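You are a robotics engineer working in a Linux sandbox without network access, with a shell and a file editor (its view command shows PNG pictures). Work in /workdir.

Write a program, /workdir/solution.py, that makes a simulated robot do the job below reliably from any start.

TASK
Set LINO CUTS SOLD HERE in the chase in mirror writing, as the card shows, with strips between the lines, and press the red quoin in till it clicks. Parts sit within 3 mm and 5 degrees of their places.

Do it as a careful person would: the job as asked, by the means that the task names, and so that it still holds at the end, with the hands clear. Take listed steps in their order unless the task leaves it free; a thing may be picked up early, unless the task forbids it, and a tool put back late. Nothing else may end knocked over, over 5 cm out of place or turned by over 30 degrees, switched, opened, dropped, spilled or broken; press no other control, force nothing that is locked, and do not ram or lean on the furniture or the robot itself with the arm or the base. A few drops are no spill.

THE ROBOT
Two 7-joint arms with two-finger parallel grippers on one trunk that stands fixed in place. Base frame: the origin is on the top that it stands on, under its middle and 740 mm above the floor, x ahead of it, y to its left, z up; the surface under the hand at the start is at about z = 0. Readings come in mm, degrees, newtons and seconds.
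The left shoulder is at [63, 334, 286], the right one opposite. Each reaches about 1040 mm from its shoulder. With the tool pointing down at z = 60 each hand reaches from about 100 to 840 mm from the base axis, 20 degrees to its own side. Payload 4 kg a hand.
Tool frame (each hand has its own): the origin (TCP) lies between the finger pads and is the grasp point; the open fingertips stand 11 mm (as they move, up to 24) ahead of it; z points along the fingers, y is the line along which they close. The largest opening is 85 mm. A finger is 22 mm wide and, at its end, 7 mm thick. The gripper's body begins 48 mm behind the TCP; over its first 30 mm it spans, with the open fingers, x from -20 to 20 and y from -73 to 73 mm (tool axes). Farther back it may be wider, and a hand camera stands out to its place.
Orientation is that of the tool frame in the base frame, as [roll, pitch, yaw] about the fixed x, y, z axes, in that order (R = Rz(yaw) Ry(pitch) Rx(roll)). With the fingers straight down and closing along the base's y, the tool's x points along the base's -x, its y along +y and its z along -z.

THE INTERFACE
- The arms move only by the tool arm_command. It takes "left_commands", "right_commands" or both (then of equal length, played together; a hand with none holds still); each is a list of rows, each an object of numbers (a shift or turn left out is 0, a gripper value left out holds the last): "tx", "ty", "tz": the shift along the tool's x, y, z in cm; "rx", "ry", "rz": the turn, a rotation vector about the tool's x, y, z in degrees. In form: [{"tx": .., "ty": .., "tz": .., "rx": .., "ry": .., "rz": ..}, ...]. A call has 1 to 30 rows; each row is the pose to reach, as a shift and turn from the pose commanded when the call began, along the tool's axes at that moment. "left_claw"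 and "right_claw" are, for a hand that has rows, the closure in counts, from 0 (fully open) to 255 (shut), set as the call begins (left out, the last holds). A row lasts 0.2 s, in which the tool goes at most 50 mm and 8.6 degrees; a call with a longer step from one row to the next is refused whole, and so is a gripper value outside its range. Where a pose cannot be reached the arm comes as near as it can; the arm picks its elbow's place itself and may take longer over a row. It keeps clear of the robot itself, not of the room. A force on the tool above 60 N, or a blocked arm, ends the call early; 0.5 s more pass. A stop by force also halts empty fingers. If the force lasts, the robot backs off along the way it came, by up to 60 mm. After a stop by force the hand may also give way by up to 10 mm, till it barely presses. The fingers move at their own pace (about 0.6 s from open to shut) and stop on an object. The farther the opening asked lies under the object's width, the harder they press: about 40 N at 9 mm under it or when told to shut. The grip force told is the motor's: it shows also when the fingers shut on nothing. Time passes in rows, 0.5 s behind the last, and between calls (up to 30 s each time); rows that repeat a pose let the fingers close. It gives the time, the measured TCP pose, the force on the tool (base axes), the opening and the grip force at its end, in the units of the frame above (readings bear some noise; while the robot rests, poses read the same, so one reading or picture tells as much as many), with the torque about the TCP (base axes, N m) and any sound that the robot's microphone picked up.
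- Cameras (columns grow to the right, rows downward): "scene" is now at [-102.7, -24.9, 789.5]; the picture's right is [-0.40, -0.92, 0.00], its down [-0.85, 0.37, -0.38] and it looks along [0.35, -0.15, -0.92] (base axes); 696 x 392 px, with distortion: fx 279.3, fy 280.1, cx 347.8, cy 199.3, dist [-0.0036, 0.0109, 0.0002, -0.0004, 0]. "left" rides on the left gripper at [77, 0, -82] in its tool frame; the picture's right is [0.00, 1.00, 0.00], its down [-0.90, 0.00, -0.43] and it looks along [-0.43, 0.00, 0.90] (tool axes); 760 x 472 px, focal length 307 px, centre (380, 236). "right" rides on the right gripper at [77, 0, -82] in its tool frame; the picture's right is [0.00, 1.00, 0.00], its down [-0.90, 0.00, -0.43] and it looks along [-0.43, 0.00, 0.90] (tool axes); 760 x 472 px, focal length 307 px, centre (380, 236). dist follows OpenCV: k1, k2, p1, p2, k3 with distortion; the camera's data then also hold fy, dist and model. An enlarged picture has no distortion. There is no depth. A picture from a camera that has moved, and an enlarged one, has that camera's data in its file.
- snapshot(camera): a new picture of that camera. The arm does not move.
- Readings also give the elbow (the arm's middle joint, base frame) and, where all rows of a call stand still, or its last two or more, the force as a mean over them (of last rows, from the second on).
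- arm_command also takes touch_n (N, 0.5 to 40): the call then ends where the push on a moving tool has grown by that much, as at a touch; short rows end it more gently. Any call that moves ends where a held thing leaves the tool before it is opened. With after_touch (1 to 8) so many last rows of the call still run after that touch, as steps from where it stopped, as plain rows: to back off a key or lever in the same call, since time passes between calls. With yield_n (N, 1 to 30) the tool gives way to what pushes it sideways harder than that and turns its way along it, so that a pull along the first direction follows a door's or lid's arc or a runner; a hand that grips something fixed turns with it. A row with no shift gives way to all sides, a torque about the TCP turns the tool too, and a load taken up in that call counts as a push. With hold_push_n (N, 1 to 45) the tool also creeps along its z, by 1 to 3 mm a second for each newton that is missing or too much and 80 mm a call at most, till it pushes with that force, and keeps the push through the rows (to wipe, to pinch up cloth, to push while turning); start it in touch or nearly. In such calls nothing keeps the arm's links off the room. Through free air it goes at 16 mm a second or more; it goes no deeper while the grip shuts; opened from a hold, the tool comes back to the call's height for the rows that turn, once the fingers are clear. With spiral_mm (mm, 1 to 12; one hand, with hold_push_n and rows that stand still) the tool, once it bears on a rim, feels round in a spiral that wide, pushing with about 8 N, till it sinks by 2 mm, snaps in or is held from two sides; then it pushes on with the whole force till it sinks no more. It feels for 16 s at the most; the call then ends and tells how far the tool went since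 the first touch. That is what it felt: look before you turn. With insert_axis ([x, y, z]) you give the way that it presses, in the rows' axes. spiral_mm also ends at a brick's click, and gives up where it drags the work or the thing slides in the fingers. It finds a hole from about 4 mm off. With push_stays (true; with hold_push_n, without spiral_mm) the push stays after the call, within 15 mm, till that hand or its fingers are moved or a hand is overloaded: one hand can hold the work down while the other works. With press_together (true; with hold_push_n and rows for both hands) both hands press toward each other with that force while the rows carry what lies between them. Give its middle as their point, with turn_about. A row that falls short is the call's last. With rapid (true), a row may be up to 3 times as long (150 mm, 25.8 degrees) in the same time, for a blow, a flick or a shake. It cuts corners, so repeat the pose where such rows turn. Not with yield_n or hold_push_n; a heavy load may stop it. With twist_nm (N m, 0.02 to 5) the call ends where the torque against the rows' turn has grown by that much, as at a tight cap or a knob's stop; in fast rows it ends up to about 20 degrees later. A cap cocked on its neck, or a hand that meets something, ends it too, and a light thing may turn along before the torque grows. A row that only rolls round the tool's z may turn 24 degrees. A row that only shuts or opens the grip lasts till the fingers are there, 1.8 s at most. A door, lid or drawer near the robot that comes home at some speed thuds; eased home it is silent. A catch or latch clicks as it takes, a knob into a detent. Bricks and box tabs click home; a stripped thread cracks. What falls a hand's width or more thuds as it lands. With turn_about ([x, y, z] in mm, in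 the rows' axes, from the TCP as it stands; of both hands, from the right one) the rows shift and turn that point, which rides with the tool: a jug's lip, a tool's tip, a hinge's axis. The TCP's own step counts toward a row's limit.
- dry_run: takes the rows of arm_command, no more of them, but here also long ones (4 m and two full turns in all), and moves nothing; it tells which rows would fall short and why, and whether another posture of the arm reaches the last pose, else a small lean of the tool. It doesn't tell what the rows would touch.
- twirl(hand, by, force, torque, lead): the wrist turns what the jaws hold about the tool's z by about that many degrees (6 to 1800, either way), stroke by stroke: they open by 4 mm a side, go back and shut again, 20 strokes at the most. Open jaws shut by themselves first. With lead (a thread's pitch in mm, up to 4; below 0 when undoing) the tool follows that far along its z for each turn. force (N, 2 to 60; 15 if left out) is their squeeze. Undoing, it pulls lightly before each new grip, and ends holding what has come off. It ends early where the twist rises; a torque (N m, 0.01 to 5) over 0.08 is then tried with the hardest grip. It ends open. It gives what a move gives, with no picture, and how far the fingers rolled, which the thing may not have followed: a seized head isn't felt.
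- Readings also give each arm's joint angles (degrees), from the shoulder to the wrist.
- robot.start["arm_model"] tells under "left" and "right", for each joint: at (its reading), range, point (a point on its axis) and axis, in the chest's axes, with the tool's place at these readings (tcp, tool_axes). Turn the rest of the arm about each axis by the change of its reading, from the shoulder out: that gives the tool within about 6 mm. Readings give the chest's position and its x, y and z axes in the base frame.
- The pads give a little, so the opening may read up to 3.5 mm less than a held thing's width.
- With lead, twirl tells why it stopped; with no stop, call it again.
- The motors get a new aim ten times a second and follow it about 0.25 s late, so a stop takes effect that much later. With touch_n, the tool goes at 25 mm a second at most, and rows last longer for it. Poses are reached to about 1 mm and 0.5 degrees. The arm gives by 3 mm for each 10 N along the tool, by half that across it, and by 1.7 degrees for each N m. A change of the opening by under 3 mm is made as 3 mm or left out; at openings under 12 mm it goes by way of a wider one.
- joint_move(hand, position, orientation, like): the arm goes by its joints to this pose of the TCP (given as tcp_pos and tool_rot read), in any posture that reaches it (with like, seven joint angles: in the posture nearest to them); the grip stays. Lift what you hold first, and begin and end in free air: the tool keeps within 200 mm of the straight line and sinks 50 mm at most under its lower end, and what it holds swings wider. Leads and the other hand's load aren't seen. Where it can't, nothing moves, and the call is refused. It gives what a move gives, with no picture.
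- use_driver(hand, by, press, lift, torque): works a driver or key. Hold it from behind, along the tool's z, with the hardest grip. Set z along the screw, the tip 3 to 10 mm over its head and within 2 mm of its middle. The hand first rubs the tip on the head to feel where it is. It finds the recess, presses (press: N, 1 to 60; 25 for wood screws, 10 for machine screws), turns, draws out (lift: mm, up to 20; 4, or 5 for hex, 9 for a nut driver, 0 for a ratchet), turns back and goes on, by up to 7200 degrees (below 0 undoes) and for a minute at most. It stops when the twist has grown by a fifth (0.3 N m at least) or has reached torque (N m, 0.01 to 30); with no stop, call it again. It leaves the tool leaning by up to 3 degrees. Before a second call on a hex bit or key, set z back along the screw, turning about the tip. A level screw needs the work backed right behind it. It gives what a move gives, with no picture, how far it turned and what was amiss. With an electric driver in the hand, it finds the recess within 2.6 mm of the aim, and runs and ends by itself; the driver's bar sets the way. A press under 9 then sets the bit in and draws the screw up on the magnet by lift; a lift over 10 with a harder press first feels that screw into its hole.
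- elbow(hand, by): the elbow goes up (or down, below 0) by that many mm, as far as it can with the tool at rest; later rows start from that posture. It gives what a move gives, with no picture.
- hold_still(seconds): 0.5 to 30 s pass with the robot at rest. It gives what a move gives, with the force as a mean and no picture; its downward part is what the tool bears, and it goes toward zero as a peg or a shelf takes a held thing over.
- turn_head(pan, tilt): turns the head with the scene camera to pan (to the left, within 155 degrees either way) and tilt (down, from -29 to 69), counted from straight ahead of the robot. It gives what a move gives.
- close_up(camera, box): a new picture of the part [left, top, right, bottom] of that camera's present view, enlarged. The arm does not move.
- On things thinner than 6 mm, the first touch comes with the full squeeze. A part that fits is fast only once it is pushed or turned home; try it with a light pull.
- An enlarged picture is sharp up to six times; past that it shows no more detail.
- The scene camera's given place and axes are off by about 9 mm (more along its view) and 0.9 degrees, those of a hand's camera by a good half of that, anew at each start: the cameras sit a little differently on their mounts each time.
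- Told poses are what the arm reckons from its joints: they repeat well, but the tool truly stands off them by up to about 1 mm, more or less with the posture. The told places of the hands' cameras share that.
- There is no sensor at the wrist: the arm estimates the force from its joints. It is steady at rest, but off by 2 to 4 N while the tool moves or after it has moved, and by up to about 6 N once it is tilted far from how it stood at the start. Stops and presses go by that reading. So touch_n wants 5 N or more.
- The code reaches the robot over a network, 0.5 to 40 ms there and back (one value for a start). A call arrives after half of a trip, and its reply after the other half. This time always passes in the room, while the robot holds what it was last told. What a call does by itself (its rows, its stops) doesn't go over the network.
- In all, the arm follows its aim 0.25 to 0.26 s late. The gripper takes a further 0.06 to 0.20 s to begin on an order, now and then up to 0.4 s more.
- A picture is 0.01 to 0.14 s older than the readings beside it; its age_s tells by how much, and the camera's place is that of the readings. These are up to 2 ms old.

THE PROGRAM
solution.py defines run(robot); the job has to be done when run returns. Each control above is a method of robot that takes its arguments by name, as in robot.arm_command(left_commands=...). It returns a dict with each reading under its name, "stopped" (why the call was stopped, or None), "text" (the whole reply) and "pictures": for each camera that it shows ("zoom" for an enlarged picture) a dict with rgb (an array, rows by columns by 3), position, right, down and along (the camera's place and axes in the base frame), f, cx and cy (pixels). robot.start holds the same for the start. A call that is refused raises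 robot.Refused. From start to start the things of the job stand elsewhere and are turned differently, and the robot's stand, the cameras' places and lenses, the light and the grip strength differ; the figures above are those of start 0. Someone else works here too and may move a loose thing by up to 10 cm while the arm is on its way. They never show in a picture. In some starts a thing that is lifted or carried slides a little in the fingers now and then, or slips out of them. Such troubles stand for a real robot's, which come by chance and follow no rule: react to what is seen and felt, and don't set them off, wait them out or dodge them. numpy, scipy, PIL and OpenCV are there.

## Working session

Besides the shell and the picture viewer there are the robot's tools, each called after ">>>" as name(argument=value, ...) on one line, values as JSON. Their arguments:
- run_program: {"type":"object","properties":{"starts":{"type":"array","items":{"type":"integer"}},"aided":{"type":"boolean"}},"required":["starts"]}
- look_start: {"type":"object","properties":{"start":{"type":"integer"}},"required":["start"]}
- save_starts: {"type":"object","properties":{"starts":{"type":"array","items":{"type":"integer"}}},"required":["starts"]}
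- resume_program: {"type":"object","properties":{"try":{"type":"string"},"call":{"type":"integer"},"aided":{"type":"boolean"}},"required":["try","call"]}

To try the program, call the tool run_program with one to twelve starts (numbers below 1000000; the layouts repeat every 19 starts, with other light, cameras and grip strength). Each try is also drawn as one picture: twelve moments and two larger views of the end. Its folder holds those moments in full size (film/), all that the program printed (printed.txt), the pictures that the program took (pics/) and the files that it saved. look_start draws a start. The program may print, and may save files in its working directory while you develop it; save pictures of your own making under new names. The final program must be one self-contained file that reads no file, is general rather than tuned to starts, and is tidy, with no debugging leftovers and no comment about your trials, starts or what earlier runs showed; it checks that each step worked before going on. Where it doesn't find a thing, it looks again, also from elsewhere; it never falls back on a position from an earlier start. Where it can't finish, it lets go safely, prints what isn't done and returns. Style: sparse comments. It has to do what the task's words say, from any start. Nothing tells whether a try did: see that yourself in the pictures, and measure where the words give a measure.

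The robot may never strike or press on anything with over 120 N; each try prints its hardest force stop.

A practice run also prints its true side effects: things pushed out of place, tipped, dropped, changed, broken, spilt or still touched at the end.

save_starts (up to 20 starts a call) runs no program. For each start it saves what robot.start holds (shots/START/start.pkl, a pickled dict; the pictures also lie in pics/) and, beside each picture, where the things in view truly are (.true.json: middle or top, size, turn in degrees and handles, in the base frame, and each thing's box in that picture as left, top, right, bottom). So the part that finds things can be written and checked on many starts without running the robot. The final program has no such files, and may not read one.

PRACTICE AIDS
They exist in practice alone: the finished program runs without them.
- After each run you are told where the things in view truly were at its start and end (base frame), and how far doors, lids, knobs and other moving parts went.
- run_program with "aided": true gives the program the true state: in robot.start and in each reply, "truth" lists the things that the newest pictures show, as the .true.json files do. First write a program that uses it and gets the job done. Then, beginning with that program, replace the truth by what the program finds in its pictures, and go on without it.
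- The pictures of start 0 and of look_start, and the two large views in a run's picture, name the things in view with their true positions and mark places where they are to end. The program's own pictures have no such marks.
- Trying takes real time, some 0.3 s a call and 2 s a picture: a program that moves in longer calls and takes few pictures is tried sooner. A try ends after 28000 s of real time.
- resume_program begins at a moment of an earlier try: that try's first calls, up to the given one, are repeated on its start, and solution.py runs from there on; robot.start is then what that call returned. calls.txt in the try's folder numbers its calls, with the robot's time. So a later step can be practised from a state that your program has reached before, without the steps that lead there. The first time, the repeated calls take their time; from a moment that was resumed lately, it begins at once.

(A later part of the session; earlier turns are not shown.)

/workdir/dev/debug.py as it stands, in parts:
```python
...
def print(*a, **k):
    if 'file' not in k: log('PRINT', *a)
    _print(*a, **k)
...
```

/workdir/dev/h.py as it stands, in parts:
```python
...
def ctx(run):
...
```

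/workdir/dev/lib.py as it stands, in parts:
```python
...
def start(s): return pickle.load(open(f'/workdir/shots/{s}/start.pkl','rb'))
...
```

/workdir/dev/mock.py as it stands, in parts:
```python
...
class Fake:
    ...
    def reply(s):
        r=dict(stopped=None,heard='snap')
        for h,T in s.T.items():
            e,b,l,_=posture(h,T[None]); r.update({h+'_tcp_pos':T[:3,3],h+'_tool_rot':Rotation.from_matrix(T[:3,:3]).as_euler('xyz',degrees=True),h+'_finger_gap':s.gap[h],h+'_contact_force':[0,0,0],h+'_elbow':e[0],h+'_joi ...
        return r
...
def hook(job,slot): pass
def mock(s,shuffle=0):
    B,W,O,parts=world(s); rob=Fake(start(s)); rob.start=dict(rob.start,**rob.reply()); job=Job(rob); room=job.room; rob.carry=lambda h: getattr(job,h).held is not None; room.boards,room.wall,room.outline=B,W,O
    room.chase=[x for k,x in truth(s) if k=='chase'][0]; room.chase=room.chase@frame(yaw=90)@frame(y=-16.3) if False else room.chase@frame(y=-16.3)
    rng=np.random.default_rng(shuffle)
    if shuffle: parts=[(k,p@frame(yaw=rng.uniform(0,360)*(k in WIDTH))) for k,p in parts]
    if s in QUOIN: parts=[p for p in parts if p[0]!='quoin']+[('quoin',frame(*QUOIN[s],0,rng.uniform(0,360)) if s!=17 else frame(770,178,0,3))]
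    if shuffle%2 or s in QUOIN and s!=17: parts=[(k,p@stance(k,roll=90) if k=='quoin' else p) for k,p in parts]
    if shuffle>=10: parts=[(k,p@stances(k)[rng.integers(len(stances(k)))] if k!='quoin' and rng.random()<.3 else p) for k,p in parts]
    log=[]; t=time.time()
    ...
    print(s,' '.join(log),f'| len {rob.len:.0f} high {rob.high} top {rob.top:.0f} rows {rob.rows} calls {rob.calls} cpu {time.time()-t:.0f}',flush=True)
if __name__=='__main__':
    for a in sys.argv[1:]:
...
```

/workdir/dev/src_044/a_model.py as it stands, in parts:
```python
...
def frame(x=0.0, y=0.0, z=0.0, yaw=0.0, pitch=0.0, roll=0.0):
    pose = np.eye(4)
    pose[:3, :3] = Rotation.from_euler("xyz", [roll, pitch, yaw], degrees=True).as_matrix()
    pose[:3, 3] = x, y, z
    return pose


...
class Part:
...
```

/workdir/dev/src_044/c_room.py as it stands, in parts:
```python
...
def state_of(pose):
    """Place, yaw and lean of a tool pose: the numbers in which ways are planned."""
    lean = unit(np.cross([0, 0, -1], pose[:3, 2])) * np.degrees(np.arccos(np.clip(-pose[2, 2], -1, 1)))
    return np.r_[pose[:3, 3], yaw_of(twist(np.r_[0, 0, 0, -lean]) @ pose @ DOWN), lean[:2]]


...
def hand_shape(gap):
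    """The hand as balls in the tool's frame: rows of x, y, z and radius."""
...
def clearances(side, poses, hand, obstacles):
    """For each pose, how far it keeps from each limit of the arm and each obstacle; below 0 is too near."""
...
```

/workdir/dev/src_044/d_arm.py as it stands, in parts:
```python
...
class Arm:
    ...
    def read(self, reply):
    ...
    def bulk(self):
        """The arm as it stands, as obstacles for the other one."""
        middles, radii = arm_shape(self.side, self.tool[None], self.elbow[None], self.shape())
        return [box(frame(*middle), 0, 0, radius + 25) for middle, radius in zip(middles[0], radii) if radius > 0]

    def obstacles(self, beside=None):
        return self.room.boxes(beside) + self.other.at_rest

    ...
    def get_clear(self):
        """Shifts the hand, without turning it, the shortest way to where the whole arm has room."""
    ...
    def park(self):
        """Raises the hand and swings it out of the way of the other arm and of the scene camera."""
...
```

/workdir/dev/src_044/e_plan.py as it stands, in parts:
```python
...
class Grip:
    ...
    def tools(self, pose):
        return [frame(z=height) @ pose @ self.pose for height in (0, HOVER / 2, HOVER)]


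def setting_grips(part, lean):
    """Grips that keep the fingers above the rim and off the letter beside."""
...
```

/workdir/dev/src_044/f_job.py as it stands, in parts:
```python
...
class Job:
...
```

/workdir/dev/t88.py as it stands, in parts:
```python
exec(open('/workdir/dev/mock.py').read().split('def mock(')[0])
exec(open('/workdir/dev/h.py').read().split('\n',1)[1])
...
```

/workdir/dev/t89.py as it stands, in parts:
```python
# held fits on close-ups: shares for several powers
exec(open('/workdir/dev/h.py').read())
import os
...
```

>>> run_program(starts=[308,309,310,311,312,313,314,315,316,317,318,331])

```text
start 308: the program ran to its end; ended at 1142 s after 614 calls; force stops 0; side effects: none; picture: runs/044_start308/film.png
truly, at the start (base frame, mm): type chase middle [281.0, -199.0, 9.0], turned -84.0 degrees; letter l block middle [275.0, -497.0, 12.0], turned -170.0 degrees; letter i block middle [236.0, -311.0, 12.0], turned -159.0 degrees; letter n block middle [195.0, -55.0, 12.0], turned 144.0 degrees; letter o block middle [412.0, -449.0, 12.0], turned -82.0 degrees; spacing strip middle [376.0, -40.0, 6.0], turned -101.0 degrees; letter c block middle [97.0, -7.0, 12.0], turned 1.0 degrees; letter u block middle [285.0, -82.0, 12.0], turned -117.0 degrees; letter t block middle [425.0, -314.0, 12.0], turned 56.0 degrees; letter s block middle [272.0, 120.0, 12.0], turned 13.0 degrees; spacing strip middle [351.0, 142.0, 6.0], turned -76.0 degrees; letter s block middle [150.0, 171.0, 12.0], turned 81.0 degrees; letter o block middle [380.0, -525.0, 12.0], turned 176.0 degrees; letter l block middle [265.0, -574.0, 12.0], turned 140.0 degrees; letter d block middle [288.0, -341.0, 12.0], turned -129.0 degrees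; spacing strip middle [344.0, -344.0, 6.0], turned -81.0 degrees
truly, at the end (base frame, mm): type chase middle [281.0, -199.0, 9.0], turned -84.0 degrees; letter l block middle [252.0, -190.0, 18.0], turned -84.0 degrees; letter i block middle [347.0, -211.0, 18.0], turned -84.0 degrees; letter n block middle [344.0, -187.0, 18.0], turned -84.0 degrees; letter o block middle [255.0, -216.0, 18.0], turned 96.0 degrees; spacing strip middle [322.0, -196.0, 12.0], turned 96.0 degrees; letter c block middle [303.0, -235.0, 18.0], turned -84.0 degrees; letter u block middle [300.0, -209.0, 18.0], turned -84.0 degrees; letter t block middle [298.0, -182.0, 18.0], turned -84.0 degrees; letter s block middle [295.0, -159.0, 18.0], turned -84.0 degrees; spacing strip middle [276.0, -200.0, 12.0], turned 96.0 degrees; letter s block middle [257.0, -241.0, 18.0], turned -84.0 degrees; letter o block middle [342.0, -157.0, 18.0], turned -84.0 degrees; letter l block middle [349.0, -231.0, 18.0], turned -84.0 degrees; letter d block middle [250.0, -165.0, 18.0], turned -84.0 degrees; spacing strip middle [231.0, -204.0, 12.0], turned 96.0 degrees
Done: the lines are set and the quoin has clicked in.
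calls 614, 981 s

start 309: the program ran to its end; ended at 1232 s after 644 calls; force stops 0; side effects: none; picture: runs/044_start309/film.png
truly, at the start (base frame, mm): type chase middle [326.0, -312.0, 9.0], turned -94.0 degrees; letter l block middle [245.0, -458.0, 12.0], turned 52.0 degrees; letter n block middle [257.0, -3.0, 12.0], turned 76.0 degrees; letter o block middle [448.0, -457.0, 12.0], turned -44.0 degrees; spacing strip middle [411.0, -139.0, 6.0], turned 52.0 degrees; letter c block middle [115.0, -32.0, 12.0], turned -60.0 degrees; letter u block middle [251.0, -176.0, 12.0], turned 84.0 degrees; letter t block middle [226.0, -700.0, 12.0], turned -144.0 degrees; letter s block middle [241.0, 69.0, 12.0], turned -89.0 degrees; spacing strip middle [399.0, 43.0, 6.0], turned 132.0 degrees; letter s block middle [347.0, -40.0, 12.0], turned 68.0 degrees; letter o block middle [439.0, -513.0, 12.0], turned 58.0 degrees; letter l block middle [466.0, -587.0, 12.0], turned 79.0 degrees; spacing strip middle [379.0, -451.0, 6.0], turned -85.0 degrees; letter h block middle [315.0, -427.0, 12.0], turned 3.0 degrees; letter e block middle [356.0, -680.0, 12.0], turned 130.0 degrees
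truly, at the end (base frame, mm): type chase middle [326.0, -313.0, 9.0], turned -94.0 degrees; letter l block middle [388.0, -355.0, 18.0], turned -94.0 degrees; letter i block middle [389.0, -335.0, 18.0], turned -94.0 degrees; letter n block middle [391.0, -311.0, 18.0], turned -94.0 degrees; letter o block middle [298.0, -325.0, 18.0], turned 86.0 degrees; spacing strip middle [322.0, -313.0, 12.0], turned -94.0 degrees; letter c block middle [342.0, -352.0, 18.0], turned -94.0 degrees; letter u block middle [344.0, -325.0, 18.0], turned -94.0 degrees; letter t block middle [346.0, -299.0, 18.0], turned -94.0 degrees; letter s block middle [296.0, -350.0, 18.0], turned 86.0 degrees; spacing strip middle [367.0, -316.0, 12.0], turned -94.0 degrees; letter s block middle [347.0, -275.0, 18.0], turned -94.0 degrees; letter o block middle [393.0, -281.0, 18.0], turned -94.0 degrees; letter l block middle [299.0, -299.0, 18.0], turned -94.0 degrees; letter d block middle [301.0, -274.0, 18.0], turned -94.0 degrees; spacing strip middle [276.0, -309.0, 12.0], turned 86.0 degrees
Done: the lines are set and the quoin has clicked in.
calls 644, 1087 s

start 310: the program ran to its end; ended at 1045 s after 553 calls; force stops 0; side effects: none; picture: runs/044_start310/film.png
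truly, at the start (base frame, mm): type chase middle [326.0, 126.0, 9.0], turned -80.0 degrees; letter l block middle [199.0, -295.0, 12.0], turned 135.0 degrees; letter i block middle [146.0, -92.0, 12.0], turned -107.0 degrees; letter n block middle [381.0, 481.0, 12.0], turned 161.0 degrees; letter o block middle [297.0, -207.0, 12.0], turned 112.0 degrees; spacing strip middle [392.0, 270.0, 6.0], turned -150.0 degrees; letter c block middle [277.0, 374.0, 12.0], turned -151.0 degrees; letter u block middle [424.0, 365.0, 12.0], turned 12.0 degrees; letter t block middle [134.0, -15.0, 12.0], turned -172.0 degrees; letter s block middle [496.0, 450.0, 12.0], turned 18.0 degrees; spacing strip middle [373.0, 379.0, 6.0], turned -81.0 degrees; letter s block middle [197.0, 299.0, 12.0], turned -95.0 degrees; letter o block middle [372.0, -298.0, 12.0], turned 4.0 degrees; letter l block middle [429.0, -142.0, 12.0], turned -169.0 degrees; letter d block middle [269.0, -136.0, 12.0], turned -37.0 degrees; spacing strip middle [284.0, -44.0, 6.0], turned -17.0 degrees
truly, at the end (base frame, mm): type chase middle [327.0, 126.0, 9.0], turned -80.0 degrees; letter l block middle [297.0, 132.0, 18.0], turned -80.0 degrees; letter i block middle [393.0, 118.0, 18.0], turned -80.0 degrees; letter n block middle [389.0, 142.0, 18.0], turned -80.0 degrees; letter o block middle [384.0, 172.0, 18.0], turned -80.0 degrees; spacing strip middle [322.0, 124.0, 12.0], turned 100.0 degrees; letter c block middle [351.0, 91.0, 18.0], turned -80.0 degrees; letter u block middle [347.0, 117.0, 18.0], turned -80.0 degrees; letter t block middle [342.0, 144.0, 18.0], turned -80.0 degrees; letter s block middle [338.0, 167.0, 18.0], turned -80.0 degrees; spacing strip middle [277.0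, 117.0, 12.0], turned 100.0 degrees; letter s block middle [306.0, 82.0, 18.0], turned -80.0 degrees; letter o block middle [302.0, 107.0, 18.0], turned -80.0 degrees; letter l block middle [396.0, 99.0, 18.0], turned -80.0 degrees; letter d block middle [293.0, 158.0, 18.0], turned -80.0 degrees; spacing strip middle [367.0, 132.0, 12.0], turned 100.0 degrees
Done: the lines are set and the quoin has clicked in.
calls 553, 878 s

start 311: the program ran to its end; ended at 1060 s after 588 calls; force stops 0; side effects: none; picture: runs/044_start311/film.png
truly, at the start (base frame, mm): type chase middle [253.0, 98.0, 9.0], turned -78.0 degrees; letter l block middle [238.0, -163.0, 12.0], turned -136.0 degrees; letter i block middle [424.0, -273.0, 12.0], turned 108.0 degrees; letter n block middle [324.0, 426.0, 12.0], turned 88.0 degrees; letter o block middle [180.0, -72.0, 12.0], turned -166.0 degrees; spacing strip middle [433.0, 179.0, 6.0], turned -99.0 degrees; letter c block middle [459.0, 272.0, 12.0], turned -162.0 degrees; letter u block middle [169.0, 296.0, 12.0], turned -116.0 degrees; letter t block middle [380.0, -166.0, 12.0], turned 132.0 degrees; letter s block middle [285.0, 247.0, 12.0], turned -130.0 degrees; spacing strip middle [382.0, 413.0, 6.0], turned -71.0 degrees; letter s block middle [225.0, 342.0, 12.0], turned -12.0 degrees; letter o block middle [53.0, -167.0, 12.0], turned 123.0 degrees; letter l block middle [351.0, 260.0, 12.0], turned -104.0 degrees; letter d block middle [116.0, -101.0, 12.0], turned -128.0 degrees; spacing strip middle [428.0, 0.0, 6.0], turned -92.0 degrees
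truly, at the end (base frame, mm): type chase middle [253.0, 98.0, 9.0], turned -78.0 degrees; letter l block middle [223.0, 104.0, 18.0], turned -78.0 degrees; letter i block middle [320.0, 94.0, 18.0], turned -78.0 degrees; letter n block middle [315.0, 117.0, 18.0], turned -78.0 degrees; letter o block middle [308.0, 147.0, 18.0], turned 102.0 degrees; spacing strip middle [248.0, 97.0, 12.0], turned -78.0 degrees; letter c block middle [279.0, 65.0, 18.0], turned -78.0 degrees; letter u block middle [273.0, 91.0, 18.0], turned -78.0 degrees; letter t block middle [268.0, 117.0, 18.0], turned -78.0 degrees; letter s block middle [263.0, 140.0, 18.0], turned -78.0 degrees; spacing strip middle [203.0, 87.0, 12.0], turned 102.0 degrees; letter s block middle [234.0, 54.0, 18.0], turned -78.0 degrees; letter o block middle [229.0, 79.0, 18.0], turned 102.0 degrees; letter l block middle [324.0, 74.0, 18.0], turned -78.0 degrees; letter d block middle [218.0, 129.0, 18.0], turned -78.0 degrees; spacing strip middle [293.0, 107.0, 12.0], turned 102.0 degrees
Done: the lines are set and the quoin has clicked in.
calls 588, 926 s

start 312: the program ran to its end; ended at 1299 s after 695 calls; force stops 0; side effects: none; picture: runs/044_start312/film.png
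truly, at the start (base frame, mm): type chase middle [300.0, -138.0, 9.0], turned -88.0 degrees; letter i block middle [545.0, -381.0, 12.0], turned 59.0 degrees; letter n block middle [159.0, 141.0, 12.0], turned 72.0 degrees; letter o block middle [499.0, -328.0, 12.0], turned -75.0 degrees; spacing strip middle [414.0, 2.0, 6.0], turned -94.0 degrees; letter c block middle [140.0, 41.0, 12.0], turned 157.0 degrees; letter u block middle [357.0, -13.0, 12.0], turned 77.0 degrees; letter t block middle [189.0, -435.0, 12.0], turned 53.0 degrees; letter s block middle [334.0, 277.0, 12.0], turned -144.0 degrees; spacing strip middle [409.0, 138.0, 6.0], turned -80.0 degrees; letter s block middle [200.0, -254.0, 12.0], turned 92.0 degrees; letter o block middle [75.0, -232.0, 12.0], turned 12.0 degrees; letter l block middle [443.0, -297.0, 12.0], turned 91.0 degrees; letter d block middle [368.0, -371.0, 12.0], turned 24.0 degrees; spacing strip middle [260.0, -358.0, 6.0], turned -76.0 degrees; letter h block middle [313.0, -253.0, 12.0], turned 137.0 degrees
truly, at the end (base frame, mm): type chase middle [300.0, -138.0, 9.0], turned -88.0 degrees; letter l block middle [272.0, -127.0, 18.0], turned -88.0 degrees; letter i block middle [365.0, -154.0, 18.0], turned 92.0 degrees; letter n block middle [364.0, -130.0, 18.0], turned -88.0 degrees; letter o block middle [364.0, -100.0, 18.0], turned 92.0 degrees; spacing strip middle [342.0, -137.0, 12.0], turned 92.0 degrees; letter c block middle [320.0, -175.0, 18.0], turned -88.0 degrees; letter u block middle [319.0, -149.0, 18.0], turned -88.0 degrees; letter t block middle [318.0, -122.0, 18.0], turned -88.0 degrees; letter s block middle [274.0, -178.0, 18.0], turned -88.0 degrees; spacing strip middle [296.0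, -138.0, 12.0], turned 92.0 degrees; letter s block middle [318.0, -99.0, 18.0], turned 92.0 degrees; letter o block middle [273.0, -153.0, 18.0], turned -88.0 degrees; letter l block middle [366.0, -174.0, 18.0], turned -88.0 degrees; letter d block middle [272.0, -102.0, 18.0], turned -88.0 degrees; spacing strip middle [250.0, -140.0, 12.0], turned -88.0 degrees
Done: the lines are set and the quoin has clicked in.
calls 695, 1124 s

start 313: the program ran to its end; ended at 1219 s after 705 calls; force stops 0; side effects: none; picture: runs/044_start313/film.png
truly, at the start (base frame, mm): type chase middle [496.0, 28.0, 9.0], turned 10.0 degrees; letter l block middle [569.0, -187.0, 12.0], turned 107.0 degrees; letter i block middle [715.0, 83.0, 12.0], turned -42.0 degrees; letter n block middle [326.0, -133.0, 12.0], turned -122.0 degrees; letter o block middle [917.0, 71.0, 12.0], turned -129.0 degrees; spacing strip middle [340.0, 65.0, 6.0], turned -7.0 degrees; letter c block middle [279.0, 228.0, 12.0], turned -105.0 degrees; letter u block middle [290.0, 133.0, 12.0], turned 136.0 degrees; letter t block middle [808.0, -107.0, 12.0], turned -39.0 degrees; letter s block middle [123.0, 48.0, 12.0], turned -132.0 degrees; spacing strip middle [162.0, 93.0, 6.0], turned 1.0 degrees; letter s block middle [298.0, -39.0, 12.0], turned 113.0 degrees; letter o block middle [660.0, 60.0, 12.0], turned -180.0 degrees; letter l block middle [640.0, -161.0, 12.0], turned 149.0 degrees; letter d block middle [728.0, -88.0, 12.0], turned 61.0 degrees; spacing strip middle [681.0, -11.0, 6.0], turned 34.0 degrees
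truly, at the end (base frame, mm): type chase middle [496.0, 29.0, 9.0], turned 10.0 degrees; letter l block middle [523.0, 99.0, 18.0], turned 10.0 degrees; letter i block middle [503.0, 95.0, 18.0], turned 10.0 degrees; letter n block middle [480.0, 91.0, 18.0], turned -170.0 degrees; letter o block middle [515.0, 4.0, 18.0], turned -170.0 degrees; spacing strip middle [505.0, -21.0, 12.0], turned -170.0 degrees; letter c block middle [530.0, 53.0, 18.0], turned 10.0 degrees; letter u block middle [504.0, 49.0, 18.0], turned 10.0 degrees; letter t block middle [478.0, 44.0, 18.0], turned 10.0 degrees; letter s block middle [540.0, 8.0, 18.0], turned -170.0 degrees; spacing strip middle [489.0, 69.0, 12.0], turned 10.0 degrees; letter s block middle [455.0, 40.0, 18.0], turned -170.0 degrees; letter o block middle [450.0, 86.0, 18.0], turned -170.0 degrees; letter l block middle [489.0, -1.0, 18.0], turned 10.0 degrees; letter d block middle [465.0, -5.0, 18.0], turned 10.0 degrees; spacing strip middle [497.0, 24.0, 12.0], turned 10.0 degrees
Trying again: the S slipped out of the fingers.
Trying again: the quoin slipped out of the fingers.
Done: the lines are set and the quoin has clicked in.
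calls 705, 1040 s

start 314: the program ran to its end; ended at 1198 s after 618 calls; force stops 0; side effects: none; picture: runs/044_start314/film.png
truly, at the start (base frame, mm): type chase middle [325.0, 84.0, 9.0], turned -95.0 degrees; letter l block middle [395.0, -47.0, 12.0], turned 71.0 degrees; letter i block middle [417.0, -222.0, 12.0], turned 170.0 degrees; letter n block middle [594.0, 377.0, 12.0], turned -164.0 degrees; letter o block middle [88.0, -153.0, 12.0], turned -172.0 degrees; spacing strip middle [325.0, 223.0, 6.0], turned -44.0 degrees; letter c block middle [293.0, 440.0, 12.0], turned -94.0 degrees; letter u block middle [289.0, 345.0, 12.0], turned 116.0 degrees; letter t block middle [145.0, -213.0, 12.0], turned 97.0 degrees; letter s block middle [202.0, 366.0, 12.0], turned -1.0 degrees; spacing strip middle [421.0, 362.0, 6.0], turned -107.0 degrees; letter s block middle [374.0, 547.0, 12.0], turned 75.0 degrees; letter o block middle [296.0, -52.0, 12.0], turned 35.0 degrees; letter l block middle [101.0, 140.0, 12.0], turned 120.0 degrees; letter d block middle [365.0, -296.0, 12.0], turned 21.0 degrees; spacing strip middle [342.0, -107.0, 6.0], turned -178.0 degrees
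truly, at the end (base frame, mm): type chase middle [325.0, 84.0, 9.0], turned -95.0 degrees; letter l block middle [386.0, 41.0, 18.0], turned -95.0 degrees; letter i block middle [388.0, 61.0, 18.0], turned -95.0 degrees; letter n block middle [390.0, 85.0, 18.0], turned 85.0 degrees; letter o block middle [296.0, 72.0, 18.0], turned -95.0 degrees; spacing strip middle [320.0, 84.0, 12.0], turned 85.0 degrees; letter c block middle [340.0, 45.0, 18.0], turned -95.0 degrees; letter u block middle [342.0, 71.0, 18.0], turned -95.0 degrees; letter t block middle [344.0, 98.0, 18.0], turned -95.0 degrees; letter s block middle [294.0, 47.0, 18.0], turned 85.0 degrees; spacing strip middle [274.0, 88.0, 12.0], turned 85.0 degrees; letter s block middle [346.0, 121.0, 18.0], turned 85.0 degrees; letter o block middle [392.0, 115.0, 18.0], turned -95.0 degrees; letter l block middle [298.0, 98.0, 18.0], turned -95.0 degrees; letter d block middle [300.0, 123.0, 18.0], turned -95.0 degrees; spacing strip middle [366.0, 80.0, 12.0], turned 85.0 degrees
Done: the lines are set and the quoin has clicked in.
calls 618, 1000 s

start 315: the program ran to its end; ended at 973 s after 530 calls; force stops 0; side effects: none; picture: runs/044_start315/film.png
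truly, at the start (base frame, mm): type chase middle [316.0, -100.0, 9.0], turned -90.0 degrees; letter l block middle [155.0, 5.0, 12.0], turned -91.0 degrees; letter i block middle [305.0, -450.0, 12.0], turned 156.0 degrees; letter n block middle [445.0, 11.0, 12.0], turned 97.0 degrees; letter o block middle [353.0, -299.0, 12.0], turned 44.0 degrees; spacing strip middle [359.0, 52.0, 6.0], turned -55.0 degrees; letter c block middle [262.0, 93.0, 12.0], turned -98.0 degrees; letter u block middle [383.0, 146.0, 12.0], turned 178.0 degrees; letter t block middle [162.0, -271.0, 12.0], turned -123.0 degrees; letter s block middle [463.0, 165.0, 12.0], turned -89.0 degrees; spacing strip middle [276.0, 210.0, 6.0], turned -178.0 degrees; letter s block middle [139.0, 259.0, 12.0], turned -93.0 degrees; letter o block middle [212.0, -472.0, 12.0], turned -69.0 degrees; letter l block middle [434.0, -201.0, 12.0], turned -39.0 degrees; letter d block middle [201.0, -219.0, 12.0], turned -84.0 degrees; spacing strip middle [289.0, -250.0, 6.0], turned -92.0 degrees
truly, at the end (base frame, mm): type chase middle [229.0, -110.0, 9.0], turned -90.0 degrees; letter l block middle [201.0, -99.0, 18.0], turned -90.0 degrees; letter i block middle [293.0, -129.0, 18.0], turned -90.0 degrees; letter n block middle [293.0, -105.0, 18.0], turned -90.0 degrees; letter o block middle [293.0, -75.0, 18.0], turned -90.0 degrees; spacing strip middle [224.0, -110.0, 12.0], turned -90.0 degrees; letter c block middle [247.0, -148.0, 18.0], turned -90.0 degrees; letter u block middle [247.0, -122.0, 18.0], turned -90.0 degrees; letter t block middle [247.0, -95.0, 18.0], turned -90.0 degrees; letter s block middle [247.0, -72.0, 18.0], turned 90.0 degrees; spacing strip middle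 [178.0, -111.0, 12.0], turned 90.0 degrees; letter s block middle [201.0, -150.0, 18.0], turned 90.0 degrees; letter o block middle [201.0, -125.0, 18.0], turned 90.0 degrees; letter l block middle [293.0, -149.0, 18.0], turned -90.0 degrees; letter d block middle [201.0, -74.0, 18.0], turned -90.0 degrees; spacing strip middle [270.0, -111.0, 12.0], turned -90.0 degrees
Trying again: the chase was moved while it was measured.
Not done: no hand reaches the place of the quoin. Not in place: quoin.
calls 530, 801 s

start 316: the program ran to its end; ended at 1380 s after 815 calls; force stops 0; side effects: none; picture: runs/044_start316/film.png
truly, at the start (base frame, mm): type chase middle [501.0, 19.0, 9.0], turned 0.0 degrees; letter l block middle [891.0, 102.0, 12.0], turned 2.0 degrees; letter i block middle [668.0, 120.0, 12.0], turned 86.0 degrees; letter n block middle [432.0, -225.0, 12.0], turned 87.0 degrees; letter o block middle [871.0, -107.0, 12.0], turned -73.0 degrees; spacing strip middle [349.0, 42.0, 6.0], turned -173.0 degrees; letter c block middle [182.0, -88.0, 12.0], turned -91.0 degrees; letter u block middle [245.0, 56.0, 12.0], turned 95.0 degrees; letter t block middle [730.0, -84.0, 12.0], turned 14.0 degrees; letter s block middle [455.0, -146.0, 12.0], turned -13.0 degrees; spacing strip middle [215.0, -25.0, 6.0], turned -33.0 degrees; letter s block middle [190.0, 56.0, 12.0], turned 135.0 degrees; letter o block middle [614.0, -127.0, 12.0], turned -174.0 degrees; letter l block middle [292.0, -15.0, 12.0], turned 164.0 degrees; letter d block middle [600.0, -43.0, 12.0], turned -100.0 degrees; spacing strip middle [664.0, 51.0, 6.0], turned 12.0 degrees
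truly, at the end (base frame, mm): type chase middle [501.0, 19.0, 9.0], turned 0.0 degrees; letter l block middle [489.0, -9.0, 18.0], turned 0.0 degrees; letter i block middle [519.0, 83.0, 18.0], turned 0.0 degrees; letter n block middle [495.0, 83.0, 18.0], turned 0.0 degrees; letter o block middle [515.0, -9.0, 18.0], turned -180.0 degrees; spacing strip middle [501.0, 60.0, 12.0], turned -180.0 degrees; letter c block middle [539.0, 38.0, 18.0], turned 0.0 degrees; letter u block middle [512.0, 37.0, 18.0], turned 0.0 degrees; letter t block middle [486.0, 37.0, 18.0], turned 0.0 degrees; letter s block middle [540.0, -8.0, 18.0], turned -180.0 degrees; spacing strip middle [501.0, 14.0, 12.0], turned -180.0 degrees; letter s block middle [462.0, 37.0, 18.0], turned -180.0 degrees; letter o block middle [465.0, 83.0, 18.0], turned -180.0 degrees; letter l block middle [539.0, 84.0, 18.0], turned 0.0 degrees; letter d block middle [464.0, -9.0, 18.0], turned 0.0 degrees; spacing strip middle [501.0, -32.0, 12.0], turned 0.0 degrees
Trying again: the L slipped out of the fingers.
Trying again: the L slipped out of the fingers.
Trying again: the L slipped out of the fingers.
Trying again: the R slipped out of the fingers.
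Done: the lines are set and the quoin has clicked in.
calls 815, 1151 s

start 317: the program ran to its end; ended at 1030 s after 626 calls; force stops 0; side effects: none; picture: runs/044_start317/film.png
truly, at the start (base frame, mm): type chase middle [444.0, -205.0, 9.0], turned -42.0 degrees; letter l block middle [217.0, -173.0, 12.0], turned -28.0 degrees; letter i block middle [600.0, -241.0, 12.0], turned 96.0 degrees; letter n block middle [205.0, -44.0, 12.0], turned -153.0 degrees; letter o block middle [401.0, -525.0, 12.0], turned -80.0 degrees; spacing strip middle [291.0, -46.0, 6.0], turned -41.0 degrees; letter c block middle [198.0, -355.0, 12.0], turned 169.0 degrees; letter u block middle [293.0, 38.0, 12.0], turned -3.0 degrees; letter t block middle [466.0, -333.0, 12.0], turned -63.0 degrees; letter s block middle [362.0, -107.0, 12.0], turned 15.0 degrees; spacing strip middle [261.0, 109.0, 6.0], turned -169.0 degrees; letter s block middle [276.0, -353.0, 12.0], turned -32.0 degrees; letter o block middle [684.0, -566.0, 12.0], turned -132.0 degrees; letter l block middle [595.0, -592.0, 12.0], turned -78.0 degrees; letter d block middle [513.0, -517.0, 12.0], turned 50.0 degrees; spacing strip middle [583.0, -300.0, 6.0], turned -43.0 degrees
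truly, at the end (base frame, mm): type chase middle [447.0, -206.0, 9.0], turned -40.0 degrees; letter l block middle [420.0, -220.0, 18.0], turned -40.0 degrees; letter i block middle [502.0, -169.0, 18.0], turned -40.0 degrees; letter n block middle [484.0, -153.0, 18.0], turned 140.0 degrees; letter o block middle [461.0, -134.0, 18.0], turned 140.0 degrees; spacing strip middle [415.0, -246.0, 12.0], turned -40.0 degrees; letter c block middle [488.0, -217.0, 18.0], turned -40.0 degrees; letter u block middle [467.0, -200.0, 18.0], turned -40.0 degrees; letter t block middle [447.0, -183.0, 18.0], turned -40.0 degrees; letter s block middle [428.0, -167.0, 18.0], turned 140.0 degrees; spacing strip middle [444.0, -210.0, 12.0], turned 140.0 degrees; letter s block middle [459.0, -253.0, 18.0], turned -40.0 degrees; letter o block middle [440.0, -237.0, 18.0], turned 140.0 degrees; letter l block middle [518.0, -182.0, 18.0], turned -40.0 degrees; letter d block middle [401.0, -204.0, 18.0], turned -40.0 degrees; spacing strip middle [474.0, -175.0, 12.0], turned 140.0 degrees
Trying again: the D slipped out of the fingers.
Trying again: the H slipped out of the fingers.
Done: the lines are set and the quoin has clicked in.
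calls 626, 902 s

start 318: the program ran to its end; ended at 1086 s after 581 calls; force stops 0; side effects: none; picture: runs/044_start318/film.png
truly, at the start (base frame, mm): type chase middle [266.0, 150.0, 9.0], turned -90.0 degrees; letter l block middle [180.0, -117.0, 12.0], turned 114.0 degrees; letter i block middle [235.0, -120.0, 12.0], turned 131.0 degrees; letter n block middle [317.0, 390.0, 12.0], turned 147.0 degrees; letter o block middle [256.0, -242.0, 12.0], turned 110.0 degrees; spacing strip middle [324.0, 280.0, 6.0], turned -124.0 degrees; letter c block middle [200.0, -8.0, 12.0], turned 73.0 degrees; letter u block middle [281.0, 551.0, 12.0], turned 129.0 degrees; letter t block middle [398.0, -146.0, 12.0], turned 96.0 degrees; letter s block middle [419.0, 318.0, 12.0], turned 125.0 degrees; spacing strip middle [322.0, 467.0, 6.0], turned 145.0 degrees; letter s block middle [239.0, 262.0, 12.0], turned 155.0 degrees; letter o block middle [228.0, 40.0, 12.0], turned -82.0 degrees; letter l block middle [114.0, -24.0, 12.0], turned -99.0 degrees; letter d block middle [154.0, -181.0, 12.0], turned 83.0 degrees; spacing strip middle [278.0, -36.0, 6.0], turned -98.0 degrees
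truly, at the end (base frame, mm): type chase middle [267.0, 150.0, 9.0], turned -90.0 degrees; letter l block middle [331.0, 111.0, 18.0], turned -90.0 degrees; letter i block middle [331.0, 131.0, 18.0], turned -90.0 degrees; letter n block middle [331.0, 156.0, 18.0], turned -90.0 degrees; letter o block middle [239.0, 135.0, 18.0], turned -90.0 degrees; spacing strip middle [308.0, 149.0, 12.0], turned -90.0 degrees; letter c block middle [285.0, 112.0, 18.0], turned -90.0 degrees; letter u block middle [285.0, 139.0, 18.0], turned -90.0 degrees; letter t block middle [285.0, 165.0, 18.0], turned -90.0 degrees; letter s block middle [239.0, 110.0, 18.0], turned -90.0 degrees; spacing strip middle [216.0, 150.0, 12.0], turned -90.0 degrees; letter s block middle [285.0, 189.0, 18.0], turned -90.0 degrees; letter o block middle [331.0, 186.0, 18.0], turned -90.0 degrees; letter l block middle [239.0, 161.0, 18.0], turned -90.0 degrees; letter d block middle [239.0, 186.0, 18.0], turned -90.0 degrees; spacing strip middle [262.0, 150.0, 12.0], turned 90.0 degrees
Done: the lines are set and the quoin has clicked in.
calls 581, 907 s

start 331: the program ran to its end; ended at 1549 s after 855 calls; force stops 0; side effects: none; picture: runs/044_start331/film.png
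truly, at the start (base frame, mm): type chase middle [300.0, -138.0, 9.0], turned -88.0 degrees; letter i block middle [545.0, -381.0, 12.0], turned 59.0 degrees; letter n block middle [159.0, 141.0, 12.0], turned 72.0 degrees; letter o block middle [499.0, -328.0, 12.0], turned -75.0 degrees; spacing strip middle [414.0, 2.0, 6.0], turned -94.0 degrees; letter c block middle [140.0, 41.0, 12.0], turned 157.0 degrees; letter u block middle [357.0, -13.0, 12.0], turned 77.0 degrees; letter t block middle [189.0, -435.0, 12.0], turned 53.0 degrees; letter s block middle [334.0, 277.0, 12.0], turned -144.0 degrees; spacing strip middle [409.0, 138.0, 6.0], turned -80.0 degrees; letter s block middle [200.0, -254.0, 12.0], turned 92.0 degrees; letter o block middle [75.0, -232.0, 12.0], turned 12.0 degrees; letter l block middle [443.0, -297.0, 12.0], turned 91.0 degrees; letter d block middle [368.0, -371.0, 12.0], turned 24.0 degrees; spacing strip middle [260.0, -358.0, 6.0], turned -76.0 degrees; letter h block middle [313.0, -253.0, 12.0], turned 137.0 degrees
truly, at the end (base frame, mm): type chase middle [300.0, -138.0, 9.0], turned -88.0 degrees; letter l block middle [272.0, -127.0, 18.0], turned -88.0 degrees; letter i block middle [365.0, -154.0, 18.0], turned 92.0 degrees; letter n block middle [364.0, -130.0, 18.0], turned -88.0 degrees; letter o block middle [364.0, -100.0, 18.0], turned 92.0 degrees; spacing strip middle [342.0, -137.0, 12.0], turned 92.0 degrees; letter c block middle [320.0, -175.0, 18.0], turned -88.0 degrees; letter u block middle [319.0, -149.0, 18.0], turned -88.0 degrees; letter t block middle [318.0, -122.0, 18.0], turned -88.0 degrees; letter s block middle [274.0, -178.0, 18.0], turned -88.0 degrees; spacing strip middle [296.0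, -138.0, 12.0], turned 92.0 degrees; letter s block middle [318.0, -99.0, 18.0], turned 92.0 degrees; letter o block middle [273.0, -153.0, 18.0], turned -88.0 degrees; letter l block middle [366.0, -174.0, 18.0], turned -88.0 degrees; letter d block middle [272.0, -102.0, 18.0], turned -88.0 degrees; spacing strip middle [250.0, -140.0, 12.0], turned -88.0 degrees
Trying again: the strip slipped out of the fingers.
Trying again: the S slipped out of the fingers.
Done: the lines are set and the quoin has clicked in.
calls 855, 1272 s
```

```bash
cd /workdir && grep "get_bearings ->\|calibrate_hand ->\|PRINT" runs/044_start315/log.txt | cut -c1-260; cat > dev/t92.py <<'E'
exec(open('/workdir/dev/mock.py').read().split('def mock(')[0])
exec(open('/workdir/dev/h.py').read().split('\n',1)[1])
c=ctx('044_start315'); rob=Fake(start(11)); rob.start=dict(rob.start,**rob.reply()); job=Job(rob); room=job.room
room.boards,room.wall,room.chase=c['B'],c['wall'],c['chase']; room.doubt=14.
for a in job.arms: a.calibrated=True; a.get_clear(); a.at_rest=a.bulk()
for a in job.arms: a.park()
if __name__=='__main__':
  slot=job.slots[-1]; part=Part('quoin',frame())
  for arm in job.arms:
    for lean in (0,6,12,18,24,30):
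        for flip,g in setting_grips(part,lean):
            if flip or g.cost: continue
            T=np.array(g.tools(room.chase@slot.pose)); G=clearances(arm.side,T,hand_shape(18),arm.obstacles(room.chase)).min(0)
            print(arm.side,state_of(T[0]).round(),{i:round(G[i]) for i in np.flatnonzero(G<3).tolist()})
E
python3 dev/t92.py; grep -n "PRINT\|fit see_chase\|stopped" runs/044_start317/log.txt | sed 's/ q \[[^]]*\]//' | cut -c1-170 | head -30
```

```text
[25 57s] calibrate_hand -> [0. 0. 0. 0. 0. 0.] [ 211.6 -104.9    0.   -90. ] False
[43 81s] calibrate_hand -> [ -2.21  -7.2  -12.04   0.17  -0.98   0.38] [ 212.6 -109.9    0.   -90.6] True
[47 88s] PRINT Trying again: the chase was moved while it was measured.
[67 133s] calibrate_hand -> [ 2.43  2.62  2.98 -0.37  0.01  0.76] [ 212.6 -109.9    0.   -90.7] True
[86 156s] calibrate_hand -> [ -3.21  -7.32 -11.99   0.12  -0.71  -0.17] [ 212.6 -110.    -0.   -90. ] True
[91 167s] get_bearings -> scene [ -7.39  -2.   -24.8   -0.47   0.34   0.07] boards {'card': array([ 490., -438.,    0.,  -91.]), 'sheet': array([518. , -58. ,   0. , -95.5])} wall [750.   0.   0. -90.]
[530 801s] PRINT Not done: no hand reaches the place of the quoin. Not in place: quoin.
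left [ 129. -110.   54.  -90.    0.    0.] {6: -18, 8: -18}
left [ 129. -110.   54.   90.    0.    0.] {8: -18}
left [ 129. -107.   54.  -90.   -6.   -0.] {6: -12, 8: -15}
left [ 129. -113.   54.  -90.    6.    0.] {6: -23, 8: -21}
left [ 129. -107.   54.   90.   -6.   -0.] {8: -15}
left [ 129. -113.   54.   90.    6.    0.] {8: -21}
left [ 129. -115.   53.  -90.   12.    0.] {6: -26, 8: -24}
left [ 129. -105.   53.  -90.  -12.   -0.] {6: 1, 8: -10}
left [ 129. -115.   53.   90.   12.    0.] {8: -24}
left [ 129. -105.   53.   90.  -12.   -0.] {8: -10}
left [ 129. -118.   53.  -90.   18.    0.] {6: -28, 8: -26}
left [ 129. -102.   53.  -90.  -18.   -0.] {3: -14, 8: -5}
left [ 129. -118.   53.   90.   18.    0.] {8: -26}
left [ 129. -102.   53.   90.  -18.   -0.] {3: -14, 8: -5}
left [ 129. -120.   52.  -90.   24.    0.] {6: -29, 8: -26, 10: -14}
left [ 129. -100.   52.  -90.  -24.   -0.] {3: -15, 5: -116, 8: -2}
left [ 129. -120.   52.   90.   24.    0.] {8: -26, 10: -14}
left [ 129. -100.   52.   90.  -24.   -0.] {3: -15, 5: -116, 8: 1}
left [129. -98.  50. -90. -30.  -0.] {5: -155, 8: -2}
left [ 129. -122.   50.  -90.   30.    0.] {6: -29, 8: -31, 10: -36}
left [129. -98.  50.  90. -30.  -0.] {5: -155, 6: -31}
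left [ 129. -122.   50.   90.   30.    0.] {8: -31, 10: -36}
right [ 129. -110.   54.  -90.    0.    0.] {0: -8, 8: -2}
right [ 129. -110.   54.   90.    0.    0.] {0: -8}
right [ 129. -107.   54.  -90.   -6.   -0.] {8: -2}
right [ 129. -113.   54.  -90.    6.    0.] {0: -40, 2: -3, 3: -23, 8: -2}
right [ 129. -107.   54.   90.   -6.   -0.] {6: -12}
right [ 129. -113.   54.   90.    6.    0.] {0: -40, 2: -3, 3: -23}
right [ 129. -115.   53.  -90.   12.    0.] {0: -71, 2: -35, 3: -13, 5: -142, 6: -39, 8: -1}
right [ 129. -105.   53.  -90.  -12.   -0.] {8: -2}
right [ 129. -115.   53.   90.   12.    0.] {0: -71, 2: -35, 3: -13, 5: -142}
right [ 129. -105.   53.   90.  -12.   -0.] {6: -20}
right [ 129. -118.   53.  -90.   18.    0.] {0: -102, 2: -65, 3: 2, 5: -155, 6: -40}
right [ 129. -102.   53.  -90.  -18.   -0.] {8: -3}
right [ 129. -118.   53.   90.   18.    0.] {0: -102, 2: -65, 3: 2, 5: -155}
right [ 129. -102.   53.   90.  -18.   -0.] {6: -25, 8: -3}
right [ 129. -120.   52.  -90.   24.    0.] {0: -132, 2: -92, 5: -155, 6: -40, 10: -14}
right [ 129. -100.   52.  -90.  -24.   -0.] {8: -8}
right [ 129. -120.   52.   90.   24.    0.] {0: -132, 2: -92, 5: -155, 10: -14}
right [ 129. -100.   52.   90.  -24.   -0.] {6: -28, 8: -8}
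right [129. -98.  50. -90. -30.  -0.] {8: -12}
right [ 129. -122.   50.  -90.   30.    0.] {0: -158, 2: -113, 5: -140, 10: -36}
right [129. -98.  50.  90. -30.  -0.] {6: -30, 8: -12}
right [ 129. -122.   50.   90.   30.    0.] {0: -158, 2: -113, 5: -140, 10: -36}
383:[378 513s]     r 14  [307.4, -268.7, 79.9] [-179.9, 0.0, 50.4] F [0.8, -1.5, -0.7] gap 17.9 {'stopped': 'stopped in row 13 (right hand): the held thing left the tool;
384:[378 513s] PRINT Trying again: the D slipped out of the fingers.
509:[490 702s]     r 16  [440.0, -68.4, 78.9] [-180.0, 0.1, 28.4] F [-0.2, -1.0, -0.5] gap 17.9 {'stopped': 'stopped in row 9 (right hand): the held thing left the tool; 
510:[490 702s] PRINT Trying again: the H slipped out of the fingers.
647:[615 880s]     r 12 {'touch_n': 6} [382.6, -282.7, 61.2] [-179.3, 0.3, 140.2] F [-0.9, 0.2, 1.0] gap 0.0 {'stopped': "stopped in row 12 (right hand): the force on the
675:[626 902s] PRINT Done: the lines are set and the quoin has clicked in.
```

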